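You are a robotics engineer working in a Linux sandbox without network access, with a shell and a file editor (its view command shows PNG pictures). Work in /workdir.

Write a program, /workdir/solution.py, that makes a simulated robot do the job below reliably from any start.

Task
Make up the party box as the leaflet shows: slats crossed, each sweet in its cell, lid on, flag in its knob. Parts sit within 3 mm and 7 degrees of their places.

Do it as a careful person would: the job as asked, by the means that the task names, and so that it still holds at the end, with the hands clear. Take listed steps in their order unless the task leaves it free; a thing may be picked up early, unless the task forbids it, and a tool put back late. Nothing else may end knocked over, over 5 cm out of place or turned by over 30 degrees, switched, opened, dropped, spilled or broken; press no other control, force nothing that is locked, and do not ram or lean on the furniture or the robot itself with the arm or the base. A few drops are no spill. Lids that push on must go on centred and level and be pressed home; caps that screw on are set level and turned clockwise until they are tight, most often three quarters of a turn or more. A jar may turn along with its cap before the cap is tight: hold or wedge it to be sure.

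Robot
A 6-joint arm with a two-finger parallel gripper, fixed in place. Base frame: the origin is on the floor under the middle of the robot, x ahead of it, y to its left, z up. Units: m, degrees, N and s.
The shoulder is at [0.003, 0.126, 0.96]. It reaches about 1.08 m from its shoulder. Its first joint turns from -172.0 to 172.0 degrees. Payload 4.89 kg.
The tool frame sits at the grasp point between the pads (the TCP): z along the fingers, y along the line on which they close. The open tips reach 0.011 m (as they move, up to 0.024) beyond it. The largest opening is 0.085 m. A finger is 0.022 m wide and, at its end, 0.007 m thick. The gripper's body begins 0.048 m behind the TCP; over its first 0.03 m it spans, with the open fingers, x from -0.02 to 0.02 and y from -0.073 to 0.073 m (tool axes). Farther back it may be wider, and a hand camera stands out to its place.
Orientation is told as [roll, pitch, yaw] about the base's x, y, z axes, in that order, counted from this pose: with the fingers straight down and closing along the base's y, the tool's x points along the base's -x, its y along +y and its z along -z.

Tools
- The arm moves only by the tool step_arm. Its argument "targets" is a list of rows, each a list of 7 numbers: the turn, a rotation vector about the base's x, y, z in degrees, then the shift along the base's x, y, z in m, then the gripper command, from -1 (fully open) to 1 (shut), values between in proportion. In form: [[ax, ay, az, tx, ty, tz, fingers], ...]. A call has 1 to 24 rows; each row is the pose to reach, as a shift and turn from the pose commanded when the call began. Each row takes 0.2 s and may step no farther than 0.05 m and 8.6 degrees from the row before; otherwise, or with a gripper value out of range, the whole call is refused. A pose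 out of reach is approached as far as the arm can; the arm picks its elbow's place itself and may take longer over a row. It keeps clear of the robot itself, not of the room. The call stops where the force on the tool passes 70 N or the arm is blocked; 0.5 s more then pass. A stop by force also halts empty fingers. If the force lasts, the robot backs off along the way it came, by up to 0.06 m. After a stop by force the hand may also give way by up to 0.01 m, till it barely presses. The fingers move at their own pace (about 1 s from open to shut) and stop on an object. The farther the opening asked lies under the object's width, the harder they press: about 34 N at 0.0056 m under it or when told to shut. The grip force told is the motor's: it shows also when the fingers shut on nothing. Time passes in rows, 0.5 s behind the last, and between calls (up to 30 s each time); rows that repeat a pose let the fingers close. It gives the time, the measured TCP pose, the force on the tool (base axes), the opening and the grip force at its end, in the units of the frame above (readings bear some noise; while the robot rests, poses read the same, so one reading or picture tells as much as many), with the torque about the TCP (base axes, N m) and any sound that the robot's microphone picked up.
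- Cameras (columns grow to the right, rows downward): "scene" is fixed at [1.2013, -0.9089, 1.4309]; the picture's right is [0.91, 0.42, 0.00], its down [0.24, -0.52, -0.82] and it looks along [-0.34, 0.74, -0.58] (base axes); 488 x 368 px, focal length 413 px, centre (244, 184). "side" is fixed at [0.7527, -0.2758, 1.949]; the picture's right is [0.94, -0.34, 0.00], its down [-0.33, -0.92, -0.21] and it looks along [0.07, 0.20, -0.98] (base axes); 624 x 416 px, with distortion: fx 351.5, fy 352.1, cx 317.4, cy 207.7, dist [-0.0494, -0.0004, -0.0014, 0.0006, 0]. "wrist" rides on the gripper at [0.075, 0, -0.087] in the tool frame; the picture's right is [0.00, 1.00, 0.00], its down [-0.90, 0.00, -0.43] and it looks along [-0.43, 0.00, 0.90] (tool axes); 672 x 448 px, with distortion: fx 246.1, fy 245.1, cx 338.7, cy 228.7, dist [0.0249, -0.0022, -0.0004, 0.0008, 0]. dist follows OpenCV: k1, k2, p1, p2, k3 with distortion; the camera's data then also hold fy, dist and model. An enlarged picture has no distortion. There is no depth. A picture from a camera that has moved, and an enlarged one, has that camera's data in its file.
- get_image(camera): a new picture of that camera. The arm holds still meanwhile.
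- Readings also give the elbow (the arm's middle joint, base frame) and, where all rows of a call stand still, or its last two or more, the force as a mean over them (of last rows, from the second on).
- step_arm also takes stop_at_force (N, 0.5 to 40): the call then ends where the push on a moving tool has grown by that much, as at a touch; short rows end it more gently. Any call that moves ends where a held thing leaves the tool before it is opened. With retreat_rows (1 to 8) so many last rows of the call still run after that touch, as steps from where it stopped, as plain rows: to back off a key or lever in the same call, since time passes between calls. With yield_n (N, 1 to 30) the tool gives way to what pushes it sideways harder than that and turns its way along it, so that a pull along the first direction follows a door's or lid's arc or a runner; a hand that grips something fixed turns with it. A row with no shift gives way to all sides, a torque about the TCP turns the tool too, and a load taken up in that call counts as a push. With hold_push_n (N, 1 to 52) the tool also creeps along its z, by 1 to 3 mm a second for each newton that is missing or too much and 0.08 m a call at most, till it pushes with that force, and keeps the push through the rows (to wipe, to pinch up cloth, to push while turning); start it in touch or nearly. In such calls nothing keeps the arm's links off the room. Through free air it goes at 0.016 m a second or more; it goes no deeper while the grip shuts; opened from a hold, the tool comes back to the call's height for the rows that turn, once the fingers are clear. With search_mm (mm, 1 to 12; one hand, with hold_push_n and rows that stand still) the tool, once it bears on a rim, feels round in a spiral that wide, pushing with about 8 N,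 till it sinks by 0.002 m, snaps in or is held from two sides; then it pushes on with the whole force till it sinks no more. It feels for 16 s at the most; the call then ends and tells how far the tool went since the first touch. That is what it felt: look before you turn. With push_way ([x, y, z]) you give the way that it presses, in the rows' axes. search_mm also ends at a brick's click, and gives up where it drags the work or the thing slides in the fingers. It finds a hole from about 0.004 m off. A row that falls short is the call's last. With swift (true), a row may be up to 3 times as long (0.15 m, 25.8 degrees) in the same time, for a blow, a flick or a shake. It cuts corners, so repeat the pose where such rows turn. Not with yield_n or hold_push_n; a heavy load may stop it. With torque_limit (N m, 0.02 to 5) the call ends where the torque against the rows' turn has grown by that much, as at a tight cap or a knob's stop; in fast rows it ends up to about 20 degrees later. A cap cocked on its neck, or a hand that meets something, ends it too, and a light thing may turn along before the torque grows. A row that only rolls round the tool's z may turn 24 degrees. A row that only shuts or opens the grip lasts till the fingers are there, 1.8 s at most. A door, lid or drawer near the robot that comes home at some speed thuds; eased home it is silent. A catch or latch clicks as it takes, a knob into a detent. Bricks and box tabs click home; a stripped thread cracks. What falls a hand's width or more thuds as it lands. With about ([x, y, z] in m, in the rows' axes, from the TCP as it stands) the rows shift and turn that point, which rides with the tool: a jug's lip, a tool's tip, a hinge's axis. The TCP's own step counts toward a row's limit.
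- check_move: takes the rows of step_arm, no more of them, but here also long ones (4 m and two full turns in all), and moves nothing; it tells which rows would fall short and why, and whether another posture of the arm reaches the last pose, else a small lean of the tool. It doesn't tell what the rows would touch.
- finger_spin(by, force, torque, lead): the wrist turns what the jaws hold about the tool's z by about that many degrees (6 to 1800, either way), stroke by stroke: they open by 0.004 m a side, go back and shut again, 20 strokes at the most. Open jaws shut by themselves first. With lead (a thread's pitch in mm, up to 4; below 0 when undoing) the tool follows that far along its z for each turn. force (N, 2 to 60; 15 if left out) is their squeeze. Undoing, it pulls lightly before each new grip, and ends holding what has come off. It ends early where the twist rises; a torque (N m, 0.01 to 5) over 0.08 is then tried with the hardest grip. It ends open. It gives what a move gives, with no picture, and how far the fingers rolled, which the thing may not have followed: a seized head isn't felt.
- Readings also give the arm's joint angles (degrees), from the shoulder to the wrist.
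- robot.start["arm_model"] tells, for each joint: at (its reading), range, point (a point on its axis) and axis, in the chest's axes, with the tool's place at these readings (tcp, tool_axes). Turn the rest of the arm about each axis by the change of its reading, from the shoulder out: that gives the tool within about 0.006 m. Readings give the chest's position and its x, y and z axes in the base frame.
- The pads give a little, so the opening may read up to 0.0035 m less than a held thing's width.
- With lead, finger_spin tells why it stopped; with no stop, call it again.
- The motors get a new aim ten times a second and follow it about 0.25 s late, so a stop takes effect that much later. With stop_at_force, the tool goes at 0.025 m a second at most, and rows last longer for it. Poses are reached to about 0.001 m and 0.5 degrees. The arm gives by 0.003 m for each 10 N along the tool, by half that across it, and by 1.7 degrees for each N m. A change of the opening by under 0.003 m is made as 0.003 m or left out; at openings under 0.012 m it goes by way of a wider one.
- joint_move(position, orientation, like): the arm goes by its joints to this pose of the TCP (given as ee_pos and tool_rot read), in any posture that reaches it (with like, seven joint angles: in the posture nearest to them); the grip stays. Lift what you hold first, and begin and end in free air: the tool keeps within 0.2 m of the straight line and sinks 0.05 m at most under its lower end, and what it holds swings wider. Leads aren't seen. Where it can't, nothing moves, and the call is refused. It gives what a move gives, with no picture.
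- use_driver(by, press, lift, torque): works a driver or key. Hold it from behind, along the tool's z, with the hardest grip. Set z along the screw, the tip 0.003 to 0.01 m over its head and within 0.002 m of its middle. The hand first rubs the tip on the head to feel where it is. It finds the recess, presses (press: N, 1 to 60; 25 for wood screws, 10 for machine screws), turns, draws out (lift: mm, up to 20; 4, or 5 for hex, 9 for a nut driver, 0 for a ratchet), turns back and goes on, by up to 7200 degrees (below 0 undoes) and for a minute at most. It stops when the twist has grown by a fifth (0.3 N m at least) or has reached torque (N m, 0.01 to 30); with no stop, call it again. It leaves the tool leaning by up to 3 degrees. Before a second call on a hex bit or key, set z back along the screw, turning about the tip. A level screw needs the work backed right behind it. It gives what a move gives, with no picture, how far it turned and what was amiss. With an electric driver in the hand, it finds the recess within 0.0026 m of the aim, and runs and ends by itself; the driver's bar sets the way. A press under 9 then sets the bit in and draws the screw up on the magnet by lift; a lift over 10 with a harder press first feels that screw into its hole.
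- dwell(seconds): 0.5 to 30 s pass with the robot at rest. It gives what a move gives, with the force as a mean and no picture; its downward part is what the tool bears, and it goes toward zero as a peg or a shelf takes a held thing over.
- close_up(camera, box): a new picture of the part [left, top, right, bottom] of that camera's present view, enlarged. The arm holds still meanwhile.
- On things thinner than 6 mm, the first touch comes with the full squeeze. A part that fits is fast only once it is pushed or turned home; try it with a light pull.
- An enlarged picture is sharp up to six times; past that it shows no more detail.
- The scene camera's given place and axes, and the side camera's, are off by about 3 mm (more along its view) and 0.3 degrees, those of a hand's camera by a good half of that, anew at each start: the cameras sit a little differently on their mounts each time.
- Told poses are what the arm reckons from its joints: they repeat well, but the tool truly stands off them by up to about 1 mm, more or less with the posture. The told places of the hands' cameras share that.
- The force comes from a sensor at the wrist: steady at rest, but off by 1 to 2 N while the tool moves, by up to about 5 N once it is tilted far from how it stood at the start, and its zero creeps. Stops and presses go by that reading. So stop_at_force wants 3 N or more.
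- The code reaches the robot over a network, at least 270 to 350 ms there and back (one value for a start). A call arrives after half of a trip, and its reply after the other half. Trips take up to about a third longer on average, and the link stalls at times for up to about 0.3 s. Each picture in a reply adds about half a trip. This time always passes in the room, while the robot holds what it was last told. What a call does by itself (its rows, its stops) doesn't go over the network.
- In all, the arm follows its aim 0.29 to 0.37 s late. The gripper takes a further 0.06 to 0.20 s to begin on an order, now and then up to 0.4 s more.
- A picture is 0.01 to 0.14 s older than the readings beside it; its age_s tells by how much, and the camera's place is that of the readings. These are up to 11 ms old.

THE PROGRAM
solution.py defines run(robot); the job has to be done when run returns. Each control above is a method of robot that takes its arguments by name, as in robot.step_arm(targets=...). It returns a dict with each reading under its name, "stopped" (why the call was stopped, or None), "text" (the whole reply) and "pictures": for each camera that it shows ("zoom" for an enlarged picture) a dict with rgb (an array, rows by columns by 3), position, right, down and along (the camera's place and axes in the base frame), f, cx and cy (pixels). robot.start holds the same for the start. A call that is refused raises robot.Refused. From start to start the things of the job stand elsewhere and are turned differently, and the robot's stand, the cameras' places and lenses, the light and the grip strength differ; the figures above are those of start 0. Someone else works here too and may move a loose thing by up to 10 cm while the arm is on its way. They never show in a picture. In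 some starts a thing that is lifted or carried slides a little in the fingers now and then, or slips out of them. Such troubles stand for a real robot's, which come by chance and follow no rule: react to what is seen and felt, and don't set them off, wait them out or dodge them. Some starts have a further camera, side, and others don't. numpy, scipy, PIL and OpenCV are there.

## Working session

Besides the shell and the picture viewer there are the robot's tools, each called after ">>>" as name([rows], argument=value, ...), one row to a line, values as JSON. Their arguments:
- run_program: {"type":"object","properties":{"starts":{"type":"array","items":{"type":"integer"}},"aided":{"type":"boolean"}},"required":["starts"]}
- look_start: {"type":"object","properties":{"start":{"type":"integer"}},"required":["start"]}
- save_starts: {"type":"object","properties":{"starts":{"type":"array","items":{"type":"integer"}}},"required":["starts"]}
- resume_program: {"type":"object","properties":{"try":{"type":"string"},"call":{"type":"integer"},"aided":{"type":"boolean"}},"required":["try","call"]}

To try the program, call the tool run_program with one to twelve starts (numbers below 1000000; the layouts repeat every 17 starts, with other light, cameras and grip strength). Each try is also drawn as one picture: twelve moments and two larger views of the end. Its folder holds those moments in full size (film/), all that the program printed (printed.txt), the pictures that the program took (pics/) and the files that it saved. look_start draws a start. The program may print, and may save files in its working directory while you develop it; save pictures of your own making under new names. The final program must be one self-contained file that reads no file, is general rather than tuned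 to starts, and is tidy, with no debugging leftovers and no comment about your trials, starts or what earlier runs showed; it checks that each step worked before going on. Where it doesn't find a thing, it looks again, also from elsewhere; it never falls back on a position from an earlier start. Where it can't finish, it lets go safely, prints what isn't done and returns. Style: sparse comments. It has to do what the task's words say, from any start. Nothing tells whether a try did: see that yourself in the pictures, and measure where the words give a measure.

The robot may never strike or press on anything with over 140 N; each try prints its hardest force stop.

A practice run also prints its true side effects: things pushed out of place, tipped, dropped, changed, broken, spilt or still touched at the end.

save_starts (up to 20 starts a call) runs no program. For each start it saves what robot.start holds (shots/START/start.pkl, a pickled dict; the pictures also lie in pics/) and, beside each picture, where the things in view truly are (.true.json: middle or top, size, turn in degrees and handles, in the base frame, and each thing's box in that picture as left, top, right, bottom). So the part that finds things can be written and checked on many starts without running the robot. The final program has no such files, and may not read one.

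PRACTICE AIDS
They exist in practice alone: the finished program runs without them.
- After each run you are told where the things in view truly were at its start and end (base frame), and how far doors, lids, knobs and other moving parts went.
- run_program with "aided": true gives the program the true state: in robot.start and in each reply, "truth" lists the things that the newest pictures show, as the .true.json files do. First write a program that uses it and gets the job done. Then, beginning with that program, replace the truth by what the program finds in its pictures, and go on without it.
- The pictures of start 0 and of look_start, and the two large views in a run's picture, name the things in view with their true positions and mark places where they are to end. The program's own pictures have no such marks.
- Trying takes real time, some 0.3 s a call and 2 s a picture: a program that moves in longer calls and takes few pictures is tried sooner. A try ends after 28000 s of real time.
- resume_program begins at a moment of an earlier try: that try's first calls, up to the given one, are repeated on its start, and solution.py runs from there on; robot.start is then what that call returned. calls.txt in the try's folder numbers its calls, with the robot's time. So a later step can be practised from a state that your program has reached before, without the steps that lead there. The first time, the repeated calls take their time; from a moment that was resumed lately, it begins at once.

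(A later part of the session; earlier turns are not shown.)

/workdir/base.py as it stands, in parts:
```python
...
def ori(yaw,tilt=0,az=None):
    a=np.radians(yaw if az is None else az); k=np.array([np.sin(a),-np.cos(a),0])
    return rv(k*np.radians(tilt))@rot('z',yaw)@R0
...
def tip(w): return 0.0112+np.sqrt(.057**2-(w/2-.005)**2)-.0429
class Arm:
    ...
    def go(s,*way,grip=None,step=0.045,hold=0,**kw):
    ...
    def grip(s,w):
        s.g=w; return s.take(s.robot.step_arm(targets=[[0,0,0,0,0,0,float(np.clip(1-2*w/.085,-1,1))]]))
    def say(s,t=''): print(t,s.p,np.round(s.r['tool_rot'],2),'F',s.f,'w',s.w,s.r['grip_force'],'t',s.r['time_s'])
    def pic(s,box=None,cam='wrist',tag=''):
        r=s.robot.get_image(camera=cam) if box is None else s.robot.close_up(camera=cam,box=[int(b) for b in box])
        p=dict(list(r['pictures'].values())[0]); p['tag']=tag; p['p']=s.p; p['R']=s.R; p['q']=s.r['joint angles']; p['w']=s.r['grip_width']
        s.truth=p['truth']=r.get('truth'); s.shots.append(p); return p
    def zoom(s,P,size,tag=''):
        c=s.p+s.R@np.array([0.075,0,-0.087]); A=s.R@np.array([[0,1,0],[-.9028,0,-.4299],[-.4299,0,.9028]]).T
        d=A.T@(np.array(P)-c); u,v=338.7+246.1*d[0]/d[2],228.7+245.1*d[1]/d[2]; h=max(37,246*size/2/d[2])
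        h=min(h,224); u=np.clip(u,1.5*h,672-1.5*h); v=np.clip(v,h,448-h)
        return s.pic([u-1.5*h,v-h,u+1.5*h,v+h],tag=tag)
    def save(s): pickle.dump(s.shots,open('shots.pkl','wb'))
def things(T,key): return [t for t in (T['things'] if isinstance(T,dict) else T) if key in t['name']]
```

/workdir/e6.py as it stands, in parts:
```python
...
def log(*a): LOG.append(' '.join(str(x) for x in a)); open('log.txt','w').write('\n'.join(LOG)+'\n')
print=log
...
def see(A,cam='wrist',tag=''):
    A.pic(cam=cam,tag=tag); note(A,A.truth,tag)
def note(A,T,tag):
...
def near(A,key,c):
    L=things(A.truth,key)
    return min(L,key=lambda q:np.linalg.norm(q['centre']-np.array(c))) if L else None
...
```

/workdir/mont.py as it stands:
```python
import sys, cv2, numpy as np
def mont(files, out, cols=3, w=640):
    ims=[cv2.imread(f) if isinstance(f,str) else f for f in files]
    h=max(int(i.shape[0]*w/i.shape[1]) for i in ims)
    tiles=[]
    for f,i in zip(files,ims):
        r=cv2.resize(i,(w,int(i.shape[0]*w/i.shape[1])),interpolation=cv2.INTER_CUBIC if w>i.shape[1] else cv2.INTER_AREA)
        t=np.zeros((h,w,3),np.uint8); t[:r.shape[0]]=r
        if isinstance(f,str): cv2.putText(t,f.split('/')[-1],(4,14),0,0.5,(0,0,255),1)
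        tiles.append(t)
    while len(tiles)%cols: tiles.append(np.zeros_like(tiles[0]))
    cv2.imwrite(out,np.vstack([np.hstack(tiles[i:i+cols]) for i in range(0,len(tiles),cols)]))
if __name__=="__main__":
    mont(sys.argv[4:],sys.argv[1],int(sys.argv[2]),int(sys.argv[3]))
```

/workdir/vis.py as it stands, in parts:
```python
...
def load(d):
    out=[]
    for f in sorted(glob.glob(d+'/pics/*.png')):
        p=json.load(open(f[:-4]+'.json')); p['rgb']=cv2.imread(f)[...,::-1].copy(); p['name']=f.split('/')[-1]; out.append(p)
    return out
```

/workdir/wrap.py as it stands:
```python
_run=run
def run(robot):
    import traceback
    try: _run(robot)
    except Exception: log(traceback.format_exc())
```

```bash
cd /workdir; for s in 0 1 5 37; do echo "== $s"; grep -A40 '^choc' runs/013_start$s/log.txt | grep '^ down\|^ open\|after .*\(chocol\|cocon\|straw\|pean\|sweets box\)' | head -$([ $s = 0 -o $s = 1 ] && echo 5 || echo 24) | sed 's/tool.*//; s/\[ *-\?0\.[0-9]* *-\?0\.[0-9]* *-\?[0-9.]*\] F/F/' | cut -c1-120; done; python3 mont.py v/m1.png 2 700 $(python3 - <<'E'
import pickle,cv2
for s in (10,20):
    S=pickle.load(open(f'/workdir/runs/013_start{s}/shots.pkl','rb'))
    p=[x for x in S if x['tag']=='lost'][0]; cv2.imwrite(f'/workdir/v/l{s}.png',p['rgb'][...,::-1]); print(f'v/l{s}.png')
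E
)
```

```text
== 0
 down 45 (1, -1) tip 0.7907 [ 0.8812 -0.1859  0.8145] F [ 0.4 -0.6  0.7] w 0.036 32.7 t 126.4
 open [ 0.8811 -0.1859  0.8146] F [ 0.  -0.6  0.1] w 0.0396 0.0 t 127.8
   NEW after chocolate sweet [0.884, -0.19, 0.775] 130.0 0 
 down 0 (-1, 1) tip 0.7892 [ 0.7697 -0.0735  0.813 ] F [-0.1 -0.5  1. ] w 0.0356 31.1 t 145.9
 open [ 0.7697 -0.0735  0.813 ] F [-0.3 -0.4  0.6] w 0.0383 0.0 t 147.4
== 1
 down 45 (1, -1) tip 0.7636 [ 0.8813 -0.2363  0.7873] F [0.1 0.2 0.6] w 0.0369 21.5 t 118.0
 open [ 0.8817 -0.2362  0.789 ] F [0.8 0.2 3.7] w 0.0387 0.0 t 120.0
   NEW after chocolate sweet [0.881, -0.237, 0.853] 157.0 2 
   NEW after sweets box [0.825, -0.18, 0.844] 90.0 2 
 down 0 (-1, 1) tip 0.7859 [ 0.7696 -0.1248  0.8096] F [-0.4 -1.   0.5] w 0.0369 25.9 t 136.3
== 5
 down 0 (-1, -1) tip 0.7777 [ 0.7189 -0.2855  0.8014] [-0.3 -0.2  0. ] F [0.5 0.5 0.6] w 0.0367 28.0 t 110.5
 open [ 0.7189 -0.2858  0.8015] [-0.3 -0.3  0. ] F [ 0.7 -0.9 -0.1] w 0.0395 0.0 t 111.8
   NEW after chocolate sweet [0.719, -0.285, 0.775] -18.0 0 
 down 45 (1, -1) tip 0.7719 [ 0.8317 -0.2856  0.7957] [ 0.   0.2 45. ] F [ 0.2  0.  -0.5] w 0.0357 26.5 t 129.9
 open [ 0.832  -0.2858  0.7969] [-0.1  0.2 45. ] F [ 1.2 -0.4  0.2] w 0.0374 0.0 t 131.8
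   NEW after chocolate sweet [0.832, -0.286, 0.775] -14.0 0 
 down 0 (-1, 1) tip 0.7765 [ 0.7181 -0.1751  0.8002] [-0.1 -0.1  0. ] F [-0.7  0.2  0.7] w 0.0367 27.8 t 150.9
 open [ 0.7181 -0.1753  0.8   ] F [-0.6 -0.7  0.1] w 0.0403 0.1 t 156.8
   NEW after chocolate sweet [0.719, -0.179, 0.775] -5.0 0 
 down 45 (1, 0) tip 0.7738 [ 0.8317 -0.23    0.7976] F [-0.2 -0.5 -0.2] w 0.0357 27.5 t 173.8
 open [ 0.8315 -0.2298  0.7983] [ 0.  -0.1 45. ] F [-0.4  1.   0.8] w 0.0388 0.0 t 175.4
   NEW after coconut sweet [0.832, -0.23, 0.775] -149.0 0 
 down 0 (0, 0) tip 0.7759 [ 0.7753 -0.2301  0.8001] F [1.1 0.  2.3] w 0.0325 10.6 t 197.9
 open [ 0.7753 -0.2301  0.8001] F [ 1.1 -0.1  0.3] w 0.036 0.1 t 199.8
   NEW after strawberry sweet [0.776, -0.229, 0.775] -142.0 0 
 down 0 (0, -1) tip 0.7779 [ 0.7752 -0.2855  0.8018] F [ 0.  -0.2  0.7] w 0.0353 26.3 t 217.6
 open [ 0.7752 -0.2854  0.8017] F [-0.4 -0.4  0.4] w 0.0385 0.1 t 218.9
   NEW after peanut fudge [0.775, -0.284, 0.774] 11.0 0 
== 37
 down 0 (-1, -1) tip 0.7773 [ 0.7691 -0.1861  0.8011] F [0.1 0.9 0.3] w 0.0363 21.4 t 116.6
 open [ 0.7691 -0.1861  0.8012] F [-0.4  0.6 -0.1] w 0.0396 0.0 t 118.6
   NEW after chocolate sweet [0.769, -0.188, 0.775] -104.0 0 
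 down 45 (1, -1) tip 0.7741 [ 0.8812 -0.1858  0.7979] F [-0.3  0.8 -0.1] w 0.0363 22.1 t 141.7
 open [ 0.881  -0.1859  0.7984] F [0.  0.4 0.3] w 0.04 0.1 t 143.6
   NEW after chocolate sweet [0.881, -0.184, 0.775] -145.0 0 
 down 0 (-1, 1) tip 0.7757 [ 0.7689 -0.075   0.7994] F [0.1 0.6 0.1] w 0.0368 21.9 t 161.8
 open [ 0.7689 -0.0752  0.7992] F [-0.2 -0.3 -1. ] w 0.0407 0.1 t 163.2
   NEW after chocolate sweet [0.766, -0.186, 0.775] -104.0 0 
   NEW after chocolate sweet [0.879, -0.182, 0.775] -145.0 0 
   NEW after chocolate sweet [0.769, -0.076, 0.775] 90.0 0 
   NEW after sweets box [0.823, -0.127, 0.768] 90.0 0 
 down 45 (1, 1) tip 0.7812 [ 0.8817 -0.0741  0.8049] F [-0.1  0.6  0.7] w 0.0368 21.6 t 181.4
 open [ 0.882  -0.074   0.8063] F [ 0.2 -0.2  2.5] w 0.0405 0.7 t 183.0
   NEW after chocolate sweet [0.883, -0.077, 0.775] -6.0 0 
 down 45 (1, 0) tip 0.7756 [ 0.8812 -0.13    0.7993] F [-0.7  0.6 -1. ] w 0.0368 21.8 t 201.0
 open [ 0.8814 -0.1299  0.7998] F [-0.5  0.4 -0.2] w 0.04 0.1 t 202.4
   NEW after coconut sweet [0.88, -0.129, 0.775] 135.0 0 
 down 0 (0, 0) tip 0.7755 [ 0.8256 -0.13    0.7996] F [-0.4  0.5 -0.2] w 0.0336 12.8 t 220.8
 open [ 0.8256 -0.1299  0.7996] F [-0.1  0.  -0.5] w 0.0373 0.2 t 222.2
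   NEW after strawberry sweet [0.825, -0.133, 0.775] 91.0 0 
 down 0 (0, -1) tip 0.7774 [ 0.8254 -0.1856  0.8012] [-0.2 -0.2  0. ] F [-0.4  0.8 -0.2] w 0.0357 20.1 t 240.1
 open [ 0.8255 -0.1856  0.8012] [-0.2 -0.2  0. ] F [-0.4  0.3 -0.4] w 0.0389 0.1 t 241.4
   NEW after peanut fudge [0.826, -0.184, 0.774] 90.0 0 
```

View /workdir/v/m1.png

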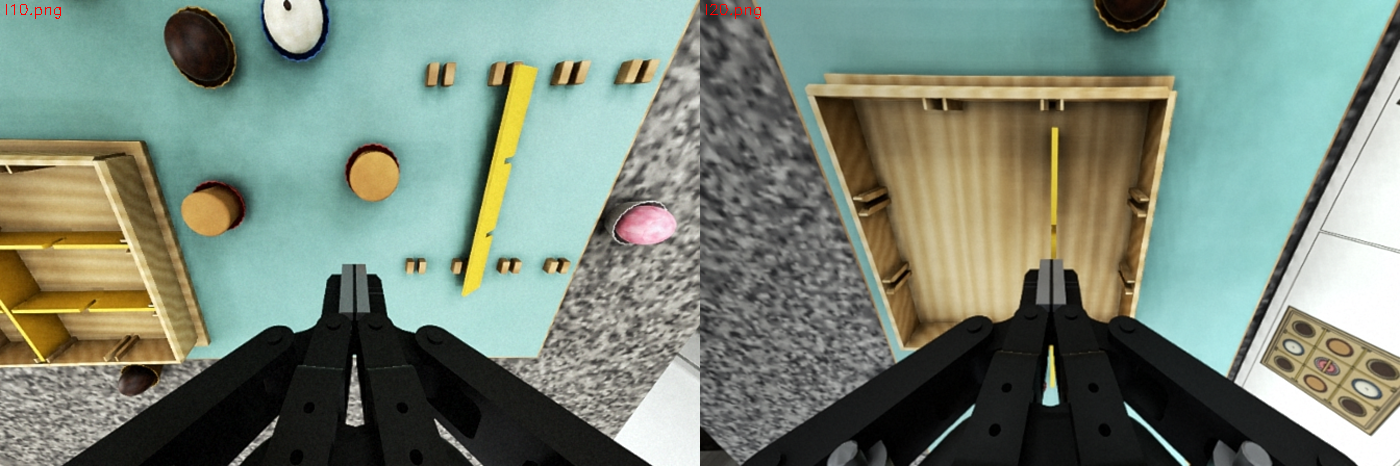

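```bash
cd /workdir; sed -n '/^choc.*100.6/,/^ down/p' runs/013_start0/log.txt | cut -c1-120; sed -n '/^lid/,/^flag/p' runs/013_start0/log.txt | cut -c1-120 | head -8;  sed -n '/^slat.*77.2/,/^choc/p' runs/013_start10/log.txt | cut -c1-120; head -8 runs/013_start20/log.txt | cut -c1-120; python3 - <<'E'
import pickle
S=pickle.load(open('/workdir/runs/013_start0/shots.pkl','rb'))
seen=set()
for s in S:
    for t in s['truth']:
        if t['name'] not in seen and t['name'] in('sweets board','sweets box','sweets leaflet','window lid'): seen.add(t['name']); print(t)
print({t['name'] for s in S for t in s['truth']})
E
```

```text
choc [ 0.668 -0.059  0.769] 100.6
   NEW pre sweets leaflet [0.51, -0.13, 0.873] 90.0 0 tool [ 0.1572 -0.0719 -0.0032]
 grip [ 0.6679 -0.0596  0.7813] [ 0.   0.  -0.2] F [ 0.1 -0.1  0.5] w 0.0288 0.0 t 108.8
  LOST lift [ 0.6686 -0.0588  0.8296]
   NEW lost chocolate sweet [0.697, -0.123, 0.769] 80.0 0 tool [-0.0286 -0.0641  0.0606]
   NEW lost sweets board [0.785, -0.13, 0.754] 90.0 0 tool [-0.1166 -0.0708  0.0756]
choc [ 0.668 -0.059  0.769] 110.4
 grip [ 0.6974 -0.123   0.7808] [0.  0.  0.2] F [-0.8 -0.4  0.1] w 0.036 33.1 t 119.4
   NEW over divider slat [0.805, -0.146, 0.77] -86.0 0 tool [0.0263 0.0819 0.0592]
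   NEW over divider slat [0.86, -0.142, 0.77] -86.0 0 tool [-0.0156  0.0461  0.0592]
   NEW over divider slat [0.834, -0.173, 0.784] -176.0 172 tool [0.0246 0.0424 0.0451]
   NEW over divider slat [0.831, -0.116, 0.784] -176.0 172 tool [-0.0133  0.085   0.0453]
   NEW over chocolate sweet [0.881, -0.186, 0.818] 125.0 0 tool [0.0003 0.0001 0.0111]
   NEW over sweets box [0.833, -0.144, 0.768] 94.0 0 tool [0.005  0.0636 0.0612]
STOPPED stopped in row 2: the force on the tool changed by as much as was asked; the commanded pose now lies on the row'
 down 45 (1, -1) tip 0.7907 [ 0.8812 -0.1859  0.8145] [ 0.  -0.1 44.6] F [ 0.4 -0.6  0.7] w 0.036 32.7 t 126.4
lid [ 0.764 -0.491  0.785]
lid [ 0.7637 -0.4903  0.8299] [-0.1 -0.2 -3.1] F [-0.9 -0.2  0.7] w 0.0239 33.4 t 241.1
STOPPED stopped in row 5: the held thing left the tool; the commanded pose is now the measured one
  LOST lift [ 0.7642 -0.4911  0.904 ]
lid [ 0.764 -0.491  0.785]
lid [ 0.7649 -0.4907  0.8302] [-0.1 -0.3 -2.6] F [-0.4 -0.4  1.2] w 0.0239 34.1 t 250.2
   NEW over divider slat [0.796, -0.169, 0.77] -80.0 3 tool [ 0.0288 -0.0392  0.106 ]
   NEW over window lid [0.824, -0.13, 0.831] 90.0 0 tool [ 0.0011 -0.0003  0.0448]
slat [0.71, 0.235, 0.764] 77.2
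STOPPED stopped in row 7: the held thing left the tool; the commanded pose is now the measured one
  LOST carry [0.739  0.0606 0.86  ]
   NEW lost divider slat [0.72, 0.165, 0.76] -180.0 126 tool [0.0186 0.1036 0.1009]
slat [0.71, 0.235, 0.764] 90.4
choc [ 0.63  -0.025  0.769] 93.0
slat [0.76, 0.165, 0.764] 2.2
STOPPED stopped in row 16: the held thing left the tool; the commanded pose is now the measured one
  LOST carry [ 0.797  -0.1307  0.8348]
   NEW lost divider slat [0.796, -0.117, 0.784] -90.0 10 tool [-0.0134  0.0011  0.0509]
slat [0.76, 0.165, 0.764] 16.5
   NEW over divider slat [0.796, -0.117, 0.787] -90.0 7 tool [-0.0135  0.0008  0.0492]
   NEW over divider slat [0.797, -0.131, 0.81] -90.0 6 tool [ 0.0004 -0.0001  0.0261]
  toe [ 0.7981 -0.1303  0.8169] [-0.4  0.8 89.8] F [-0.8  0.9 17.4] w 0.0031 20.0 t 35.1
{'name': 'window lid', 'centre': [0.764, -0.491, 0.785], 'size': [0.189, 0.189, 0.067], 'yaw': 87.0, 'tilt': 0, 'foot_top_z': [0.752, 0.819]}
{'name': 'sweets box', 'centre': [0.825, -0.13, 0.768], 'size': [0.192, 0.192, 0.032], 'yaw': 90.0, 'tilt': 0, 'foot_top_z': [0.752, 0.784]}
{'name': 'sweets leaflet', 'centre': [0.51, -0.13, 0.873], 'size': [0.42, 0.193, 0.265], 'yaw': 90.0, 'tilt': 0, 'foot_top_z': [0.74, 1.005]}
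{'name': 'sweets board', 'centre': [0.785, -0.13, 0.754], 'size': [0.88, 0.33, 0.028], 'yaw': 90.0, 'tilt': 0, 'foot_top_z': [0.74, 0.768]}
{'chocolate sweet', 'coconut sweet', 'window lid', 'strawberry sweet', 'divider slat', 'little flag', 'peanut fudge', 'sweets leaflet', 'sweets box', 'sweets board', 'yellow t-shirt'}
```

```bash
cd /workdir; for s in 0 1 5 10 37; do echo "== $s"; sed -n '1,/^choc/p' runs/013_start$s/log.txt | grep 'toe\|after\|over' | sed 's/divider slat//; s/ w 0.*//; s/NEW//' | cut -c1-100 | paste - - - | cut -c1-250; done
```

```text
== 0
    over  [0.798, -0.129, 0.81] -90.0 0 tool [-0.0008 -0.0003  0.0252]	  toe [ 0.7964 -0.1299  0.8092] [ 0.1 -0.2 90.4] F [ 0.8 -0.2  0.7]	    after  [0.797, -0.129, 0.77] -90.0 0 tool [-0.001   0.0003  0.1099]
    over  [0.853, -0.131, 0.809] -90.0 0 tool [0.0004 0.0002 0.0256]	  toe [ 0.853  -0.1294  0.8099] [ 0.3 -0.2 90. ] F [0.  0.  0.3]	    after  [0.853, -0.13, 0.77] -90.0 0 tool [-0.     -0.0009  0.1098]
    over  [0.826, -0.158, 0.809] 180.0 180 tool [-0.0002  0.      0.0251]	  toe [ 0.8252 -0.1578  0.8119] [-0.4  0.3  0.2] F [ 2.  -0.7  3.8]	    after  [0.825, -0.158, 0.786] -180.0 173 tool [-0.0006 -0.0003  0.0934]
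    over  [0.825, -0.103, 0.809] -180.0 180 tool [0.0001 0.     0.0258]	  toe [ 0.8262 -0.1014  0.8117] [0.  0.1 0.2] F [2.3 0.5 3.7]	    after  [0.826, -0.102, 0.784] -180.0 172 tool [-0.0008 -0.0001  0.0957]
== 1
    over  [0.797, -0.18, 0.809] -90.0 0 tool [ 0.0002 -0.0002  0.0256]	  toe [ 0.7972 -0.1801  0.8102] [ 0.   0.2 90.1] F [-0.7  1.5  0.3]	    after  [0.797, -0.18, 0.77] -90.0 0 tool [0.0001 0.0004 0.1103]
    over  [0.852, -0.18, 0.809] -90.0 0 tool [-0.0002  0.0004  0.0253]	  toe [ 0.8528 -0.1796  0.8098] [ 0.  -0.2 90.1] F [0.6 0.1 0.3]	    after  [0.853, -0.18, 0.77] -90.0 0 tool [-0.     -0.0003  0.1069]
    over  [0.826, -0.207, 0.81] -180.0 180 tool [-0.0007  0.0004  0.0247]	  toe [ 0.8248 -0.2079  0.8102] [ 0.3 -0.1 -0.1] F [ 0.3 -0.6  0.8]	    after  [0.825, -0.207, 0.77] 180.0 180 tool [0.0007 0.0007 0.1099]
    over  [0.825, -0.152, 0.808] -180.0 180 tool [0.0003 0.0005 0.0262]	  toe [ 0.8254 -0.1517  0.8099] [ 0.1 -0.2  0.1] F [0.1 0.  0.7]	    after  [0.825, -0.152, 0.77] -180.0 180 tool [ 0.0003 -0.0003  0.1095]
== 5
    over  [0.747, -0.231, 0.809] -90.0 0 tool [0.0003 0.0005 0.0248]	  toe [ 0.7469 -0.2291  0.8095] [-0.2  0.  89.9] F [ 0.  -0.4  0.2]	    after  [0.747, -0.23, 0.77] -90.0 0 tool [-0.0001 -0.      0.1067]
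    over  [0.803, -0.23, 0.809] -90.0 0 tool [-0.0002  0.0002  0.0255]	  toe [ 0.8029 -0.2298  0.81  ] [ 0.1  0.  90.2] F [ 0.3 -0.1 -0.4]	    after  [0.802, -0.23, 0.77] -90.0 0 tool [-0.0002  0.0007  0.1097]
    over  [0.775, -0.258, 0.809] 180.0 180 tool [-0.0006 -0.0003  0.0257]	  toe [ 0.7756 -0.258   0.8102] [-0.2  0.3  0. ] F [-0.2 -0.6 -0.3]	    after  [0.776, -0.258, 0.77] 180.0 180 tool [-0.0015 -0.0004  0.1097]
    over  [0.776, -0.203, 0.809] 180.0 180 tool [-0.0003 -0.0002  0.0245]	  toe [ 0.7752 -0.2016  0.8104] [0.4 0.1 0. ] F [-0.4  0.   0. ]	    after  [0.775, -0.201, 0.77] -180.0 180 tool [-0.0003 -0.0002  0.107 ]
== 10
    over  [0.747, -0.179, 0.81] -90.0 0 tool [-0.0011 -0.0001  0.0252]	  toe [ 0.7466 -0.1799  0.8095] [ 0.   0.1 90. ] F [-0.3  0.6  0. ]	    after  [0.747, -0.179, 0.77] -90.0 0 tool [-0.0006 -0.0005  0.1096]
    over  [0.803, -0.179, 0.809] -90.0 0 tool [-0.0015  0.0003  0.0256]	  toe [ 0.8033 -0.1799  0.81  ] [ 0.   0.2 89.9] F [0.  0.3 0.7]	    after  [0.803, -0.179, 0.77] -90.0 0 tool [-0.0004 -0.0011  0.1103]
    over  [0.775, -0.208, 0.81] 180.0 180 tool [-0.0004  0.0005  0.0253]	  toe [ 0.7745 -0.2076  0.8098] [ 0.1 -0.3  0.2] F [0.  0.2 0.2]	    after  [0.776, -0.208, 0.77] -180.0 180 tool [-0.0002 -0.0003  0.1096]
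== 37
    over  [0.797, -0.128, 0.81] -90.0 0 tool [-0.0016  0.0003  0.025 ]	  toe [ 0.796  -0.1295  0.8093] [-0.1 -0.4 90.1] F [-0.5  0.4  0.3]	    after  [0.797, -0.129, 0.77] -90.0 0 tool [-0.0007  0.0004  0.1073]
    over  [0.853, -0.13, 0.81] -90.0 0 tool [-0.0004 -0.0001  0.0248]	  toe [ 0.8529 -0.1292  0.8091] [ 0.  -0.1 90.2] F [ 0.  -0.1  0. ]	    after  [0.853, -0.13, 0.77] -90.0 0 tool [-0.0001  0.0002  0.1072]
    over  [0.825, -0.158, 0.81] 180.0 180 tool [-0.0005  0.0005  0.0252]	  toe [ 0.8254 -0.1576  0.8097] [-0.2  0.2  0.3] F [ 0.  -0.1 -0.2]	    after  [0.826, -0.158, 0.77] -180.0 180 tool [-0.0014  0.0001  0.1101]
    over  [0.826, -0.102, 0.809] -180.0 180 tool [-0.0011  0.0007  0.026 ]	  toe [ 0.8254 -0.1007  0.8091] [ 0.1  0.2 -0.3] F [-0.6  0.1 -0.1]	    after  [0.826, -0.102, 0.77] 180.0 180 tool [-0.0016 -0.0001  0.1066]
```

```bash
cd /workdir; sed -n '1,/^def run/p' e6.py | head -n -1 > logh.py; cat > e7.py <<'E'
def run(robot):
    A=Arm(robot); T=robot.start['truth']; note(A,T,'start')
    sl=sorted(t['centre'] for t in things(T,'slat')); B=np.array([sl[0][0]+0.065,sl[0][1]-0.295,0.7575])
    top=np.array([B[0]-.315-.0455,B[1],1.005]); R=ori(90,28.6,0); z=R[:,2]
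    A.go(([A.p[0],A.p[1],1.12],None),(top-z*.11,R),grip=.04); see(A,tag='start'); A.go((top-z*.05,R)); A.pic(tag='leaf')
    G=top+z*(.025-tip(.003)); A.go((G,R),step=.01,stop_at_force=4); A.say('in'); A.grip(0); A.say('grip'); log(A.r['wrist_torque'])
    A.go((G+[0,0,.008],R),step=.004); A.say('lift'); log(A.r['wrist_torque']); see(A,tag='lift')
    A.go((G+[0,-.38,.008],R),step=.02); A.say('moved'); log(A.r['wrist_torque']); see(A,tag='moved')
    A.go((G+[0,-.38,0],R),step=.004); A.say('down'); A.grip(.04); A.go((top+[0,-.38,0]-z*.08,R)); see(A,tag='aside'); see(A,'scene',tag='aside')
    c=sl[0]; zt=.764+tip(.003)
    A.go(([c[0],c[1],1.1],ori(0)),([c[0],c[1],.81],None),grip=.02); A.go(([c[0],c[1],zt],None),step=.008); A.grip(0); A.go(([c[0],c[1],.86],None))
    R=ori(90,25,180); P=np.array([B[0]-.135,B[1]-.02,.768]); A.go(([P[0],P[1],.86],ori(90)),(P-R[:,2]*tip(.003),R)); A.grip(.04); A.go(([P[0],P[1],.87],ori(90))); see(A,tag='flat')
    t=near(A,'slat',P); c=np.array(t['centre']); log(t); y=(t['yaw']-90+90)%180-90+90
    h=tip(.024)+.0005
    A.go(([c[0],c[1],.79],ori(y))); A.go(([c[0],c[1],.752+h],None),step=.004); A.say('edge'); A.grip(.018); A.say('edge'); A.go(([c[0],c[1],.82],None),step=.01); A.say('up'); see(A,tag='edgeheld')
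    f=np.radians(50); R=ori(90,50,0); ex=B[0]-.205
    low=np.array([ex-.012/np.tan(f),B[1],.74]); mid=low+.012*np.array([np.cos(f),0,np.sin(f)])+[0,0,.007]; P=mid-R[:,2]*h
    A.go((P+[0,0,.05],R)); A.go((P,R),step=.006,stop_at_force=4); A.say(f'lean {A.p-P}'); A.grip(.028); A.say('open'); A.go((P-R[:,2]*.03+[0,0,.02],R),step=.01); A.go(([ex,B[1],.85],ori(90))); see(A,tag='lean'); A.zoom([ex,B[1],.75],.1,'lean')
    A.go(([ex-.03,B[1],.80],ori(0)),grip=.06); zt=.7412+tip(.06)
    A.go(([ex-.03,B[1],zt],None),step=.008); A.go(([ex-.011-.0068,B[1],zt],None),step=.002); A.say('push'); A.go(([ex-.025,B[1],zt],None),([ex-.025,B[1],.8],None),step=.01)
    A.go(([ex,B[1],.85],ori(90)),grip=.02); see(A,tag='steep'); A.zoom([ex,B[1],.75],.1,'steep')
    zt=.7535+tip(.003); A.go(([ex-.001,B[1],.8],None)); A.go(([ex-.001,B[1],zt],None),step=.006); A.grip(0); A.say('regrasp'); A.go(([ex,B[1],.85],None),step=.01); see(A,tag='held'); A.say('held')
    A.save()
E
cat base.py logh.py e7.py wrap.py > solution.py; python3 -c "import solution"
```

```text
(no output)
```

>>> run_program(starts=[3], aided=true)

```text
start 3: the program ran to its end; ended at 88 s after 47 calls; force stops 0; side effects: sweets slat0 is still touched; picture: runs/014_start3/film.png
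truly, at the start (base frame, m): divider slat middle [0.76, 0.165, 0.764], turned 180.0 degrees; divider slat middle [0.76, 0.205, 0.764], turned 180.0 degrees; divider slat middle [0.76, 0.245, 0.764], turned 180.0 degrees; divider slat middle [0.76, 0.285, 0.764], turned 180.0 degrees; chocolate sweet middle [0.76, -0.262, 0.769], turned -98.0 degrees; chocolate sweet middle [0.749, 0.349, 0.757], turned 173.0 degrees; chocolate sweet middle [0.68, 0.025, 0.769], turned 90.0 degrees; chocolate sweet middle [0.891, 0.018, 0.769], turned -48.0 degrees; coconut sweet middle [0.97, 0.053, 0.757], turned 156.0 degrees; coconut sweet middle [0.75, 0.025, 0.769], turned 90.0 degrees; peanut fudge middle [0.82, 0.025, 0.768], turned 90.0 degrees; peanut fudge middle [0.647, 0.107, 0.768], turned 126.0 degrees; strawberry sweet middle [0.75, 0.095, 0.769], turned 90.0 degrees; window lid middle [0.834, -0.464, 0.785], turned 64.0 degrees; little flag middle [0.71, -0.293, 0.794], turned 90.0 degrees; sweets leaflet middle [0.51, -0.13, 0.873], turned 90.0 degrees
truly, at the end (base frame, m): divider slat middle [0.62, -0.13, 0.822], turned -90.0 degrees; divider slat middle [0.76, 0.205, 0.764], turned 180.0 degrees; divider slat middle [0.76, 0.245, 0.764], turned 180.0 degrees; divider slat middle [0.76, 0.285, 0.764], turned 180.0 degrees; chocolate sweet middle [0.76, -0.262, 0.769], turned -98.0 degrees; chocolate sweet middle [0.749, 0.349, 0.757], turned 173.0 degrees; chocolate sweet middle [0.68, 0.025, 0.769], turned 90.0 degrees; chocolate sweet middle [0.891, 0.018, 0.769], turned -48.0 degrees; coconut sweet middle [0.97, 0.053, 0.757], turned 156.0 degrees; coconut sweet middle [0.75, 0.025, 0.769], turned 90.0 degrees; peanut fudge middle [0.82, 0.025,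 0.768], turned 90.0 degrees; peanut fudge middle [0.647, 0.107, 0.768], turned 126.0 degrees; strawberry sweet middle [0.75, 0.095, 0.769], turned 90.0 degrees; window lid middle [0.834, -0.464, 0.785], turned 64.0 degrees; little flag middle [0.71, -0.293, 0.794], turned 90.0 degrees; sweets board middle [0.785, -0.13, 0.754], turned 90.0 degrees
```

```bash
cd /workdir; D=$(ls -d runs/*_start3 | tail -1); cat $D/log.txt | cut -c1-140; python3 mont.py v/m1.png 4 440 $(ls $D/pics/*.png | sed -n '4,16p' | grep -v XX | sed '4d')
```

```text
in [ 0.465  -0.1302  1.0053] [-29.    0.   89.6] F [0.2 0.3 0. ] w 0.0408 0.0 t 9.6
grip [ 0.465  -0.1301  1.0049] [-28.9   0.1  89.6] F [-0.3  0.3  0.1] w 0.0029 32.0 t 11.6
[0.0, 0.13, 0.06]
lift [ 0.4647 -0.1295  1.0138] [-28.6  -0.3  90.1] F [ 0.1  0.  -2.9] w 0.0029 31.3 t 13.2
[0.0, 0.17, 0.0]
   NEW lift sweets leaflet [0.514, -0.129, 0.884] 90.0 2 tool [0.0003 0.0188 0.1376]
moved [ 0.4638 -0.5103  1.0131] [-28.7  -0.1  90.2] F [ 0.   0.2 -2.7] w 0.0029 31.4 t 18.8
[-0.02, 0.2, 0.01]
   NEW moved sweets leaflet [0.513, -0.51, 0.883] 90.0 2 tool [0.0001 0.0193 0.1377]
down [ 0.464  -0.5105  1.0052] [-28.8   0.1  90.2] F [ 0.1  0.1 -1.9] w 0.0029 32.0 t 20.7
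   NEW aside sweets leaflet [0.51, -0.51, 0.873] 90.0 0 tool [-0.0007  0.0233  0.2174]
   NEW flat divider slat [0.698, -0.149, 0.753] -90.0 90 tool [-0.0006 -0.0085  0.1172]
   NEW flat sweets board [0.785, -0.13, 0.754] 90.0 0 tool [-0.0192 -0.0956  0.1164]
{'name': 'divider slat', 'centre': [0.698, -0.149, 0.753], 'size': [0.167, 0.003, 0.024], 'yaw': -90.0, 'tilt': 90, 'foot_top_z': [0.752, 0.
edge [ 0.6987 -0.1492  0.7771] [-0.1 -0.1 89.8] F [-0.1  0.7  0.6] w 0.04 0.1 t 47.4
edge [ 0.6981 -0.1498  0.7771] [-0.1 -0.1 89.8] F [-0.1  0.4  0.5] w 0.024 17.4 t 49.9
up [ 0.6979 -0.1481  0.8198] [-0.1 -0.1 89.8] F [0.  0.7 0. ] w 0.024 17.2 t 51.9
   NEW edgeheld divider slat [0.698, -0.148, 0.796] -90.0 90 tool [-0.0001 -0.0001  0.0238]
lean [-0.0002 -0.0005 -0.0006] [ 0.598  -0.1305  0.7719] [-50.    0.1  89.8] F [0.3 0.  0.5] w 0.024 17.2 t 57.9
open [ 0.598  -0.1306  0.7721] [-49.7  -0.2  89.8] F [0.4 0.1 0.3] w 0.0276 0.0 t 59.3
   NEW lean divider slat [0.616, -0.13, 0.75] -90.0 40 tool [0.0007 0.0045 0.1   ]
push [ 0.6022 -0.131   0.7609] [-0.1  0.1  0.1] F [-0.5  0.7  0.2] w 0.0595 0.0 t 72.6
   NEW steep divider slat [0.618, -0.13, 0.752] -90.0 19 tool [0.     0.0019 0.0975]
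regrasp [ 0.6186 -0.13    0.7792] [ 0.1  0.  89.9] F [-1.   0.3  0.8] w 0.0029 30.7 t 84.4
   NEW held divider slat [0.62, -0.13, 0.822] -90.0 1 tool [-0.0002  0.0002  0.0273]
held [ 0.6202 -0.1302  0.8493] [ 0.1  0.  89.8] F [-0.2  0.4 -0.1] w 0.0029 31.0 t 87.0
```

View /workdir/v/m1.png

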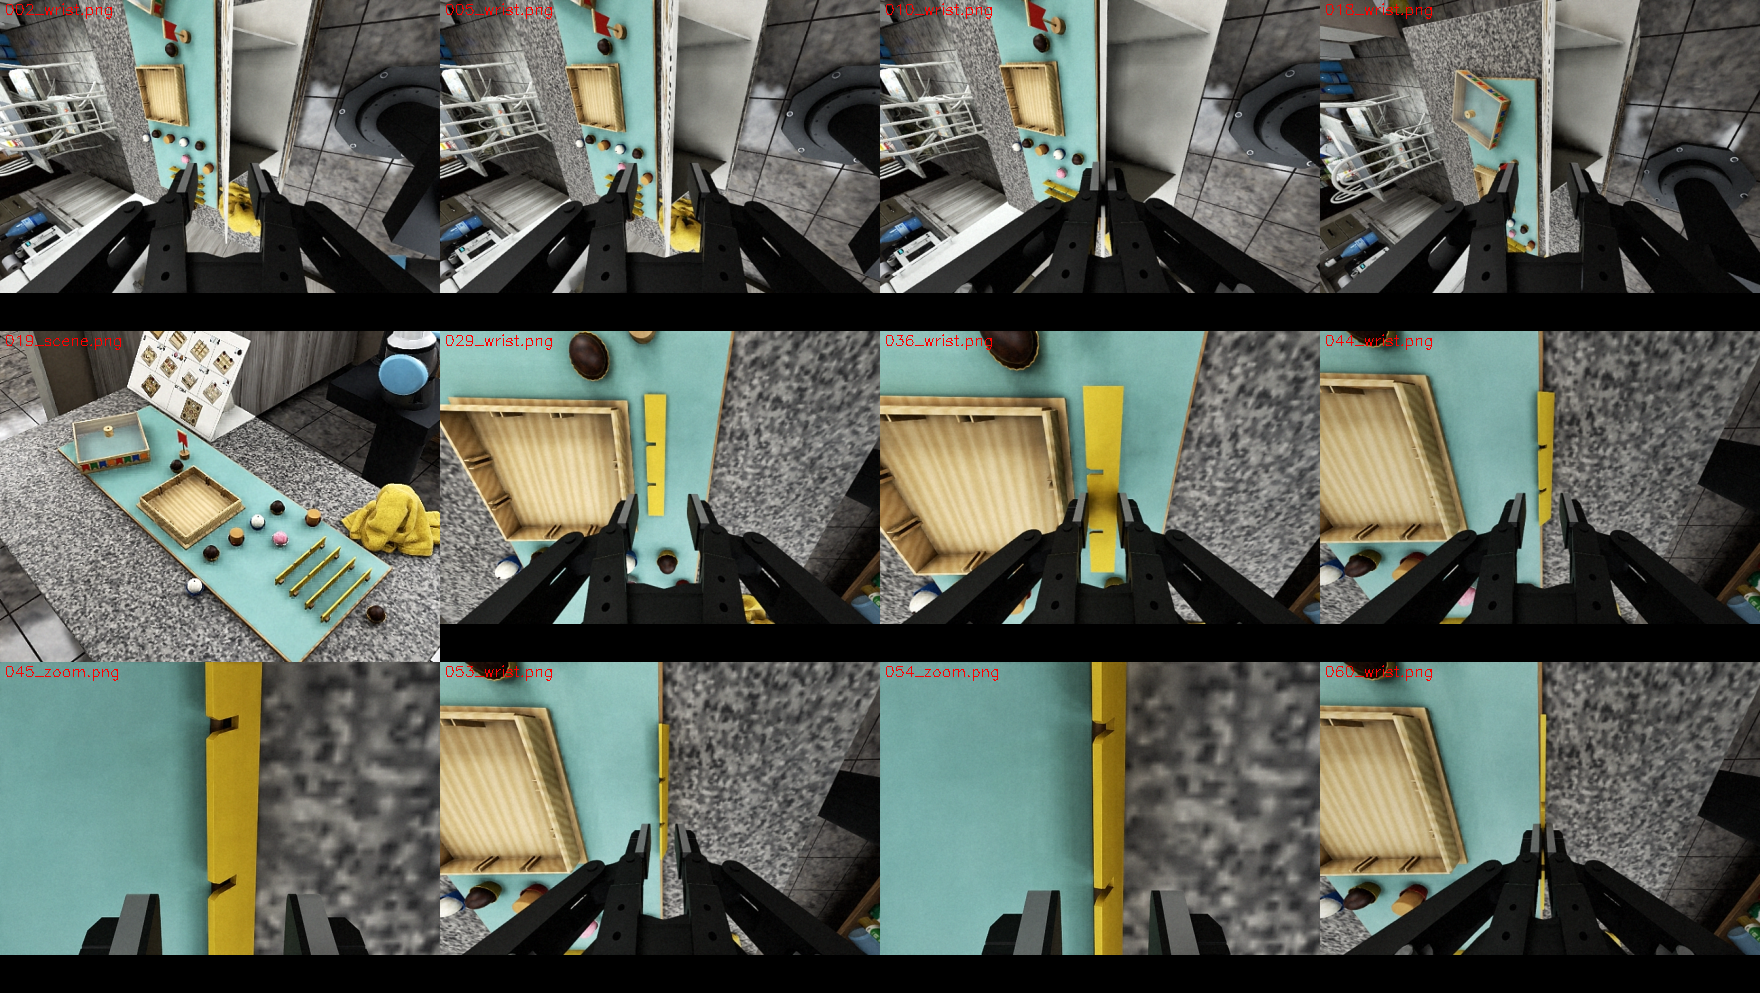

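```bash
cd /workdir; python3 - <<'E'
import pickle,cv2,numpy as np
from mont import mont
ims=[]
for s in (0,1,5,10,20,37):
    S=pickle.load(open(f'runs/013_start{s}/shots.pkl','rb')); ims.append(S[0]['rgb'][:300,:,::-1].copy())
for n in (2,4,6,7,8,9,11,12,13,14,15,16): ims.append(cv2.imread(f'shots/{n}/pics/000_wrist.png')[:300])
mont(ims,'v/m1.png',3,520)
E
```

```text
(no output)
```

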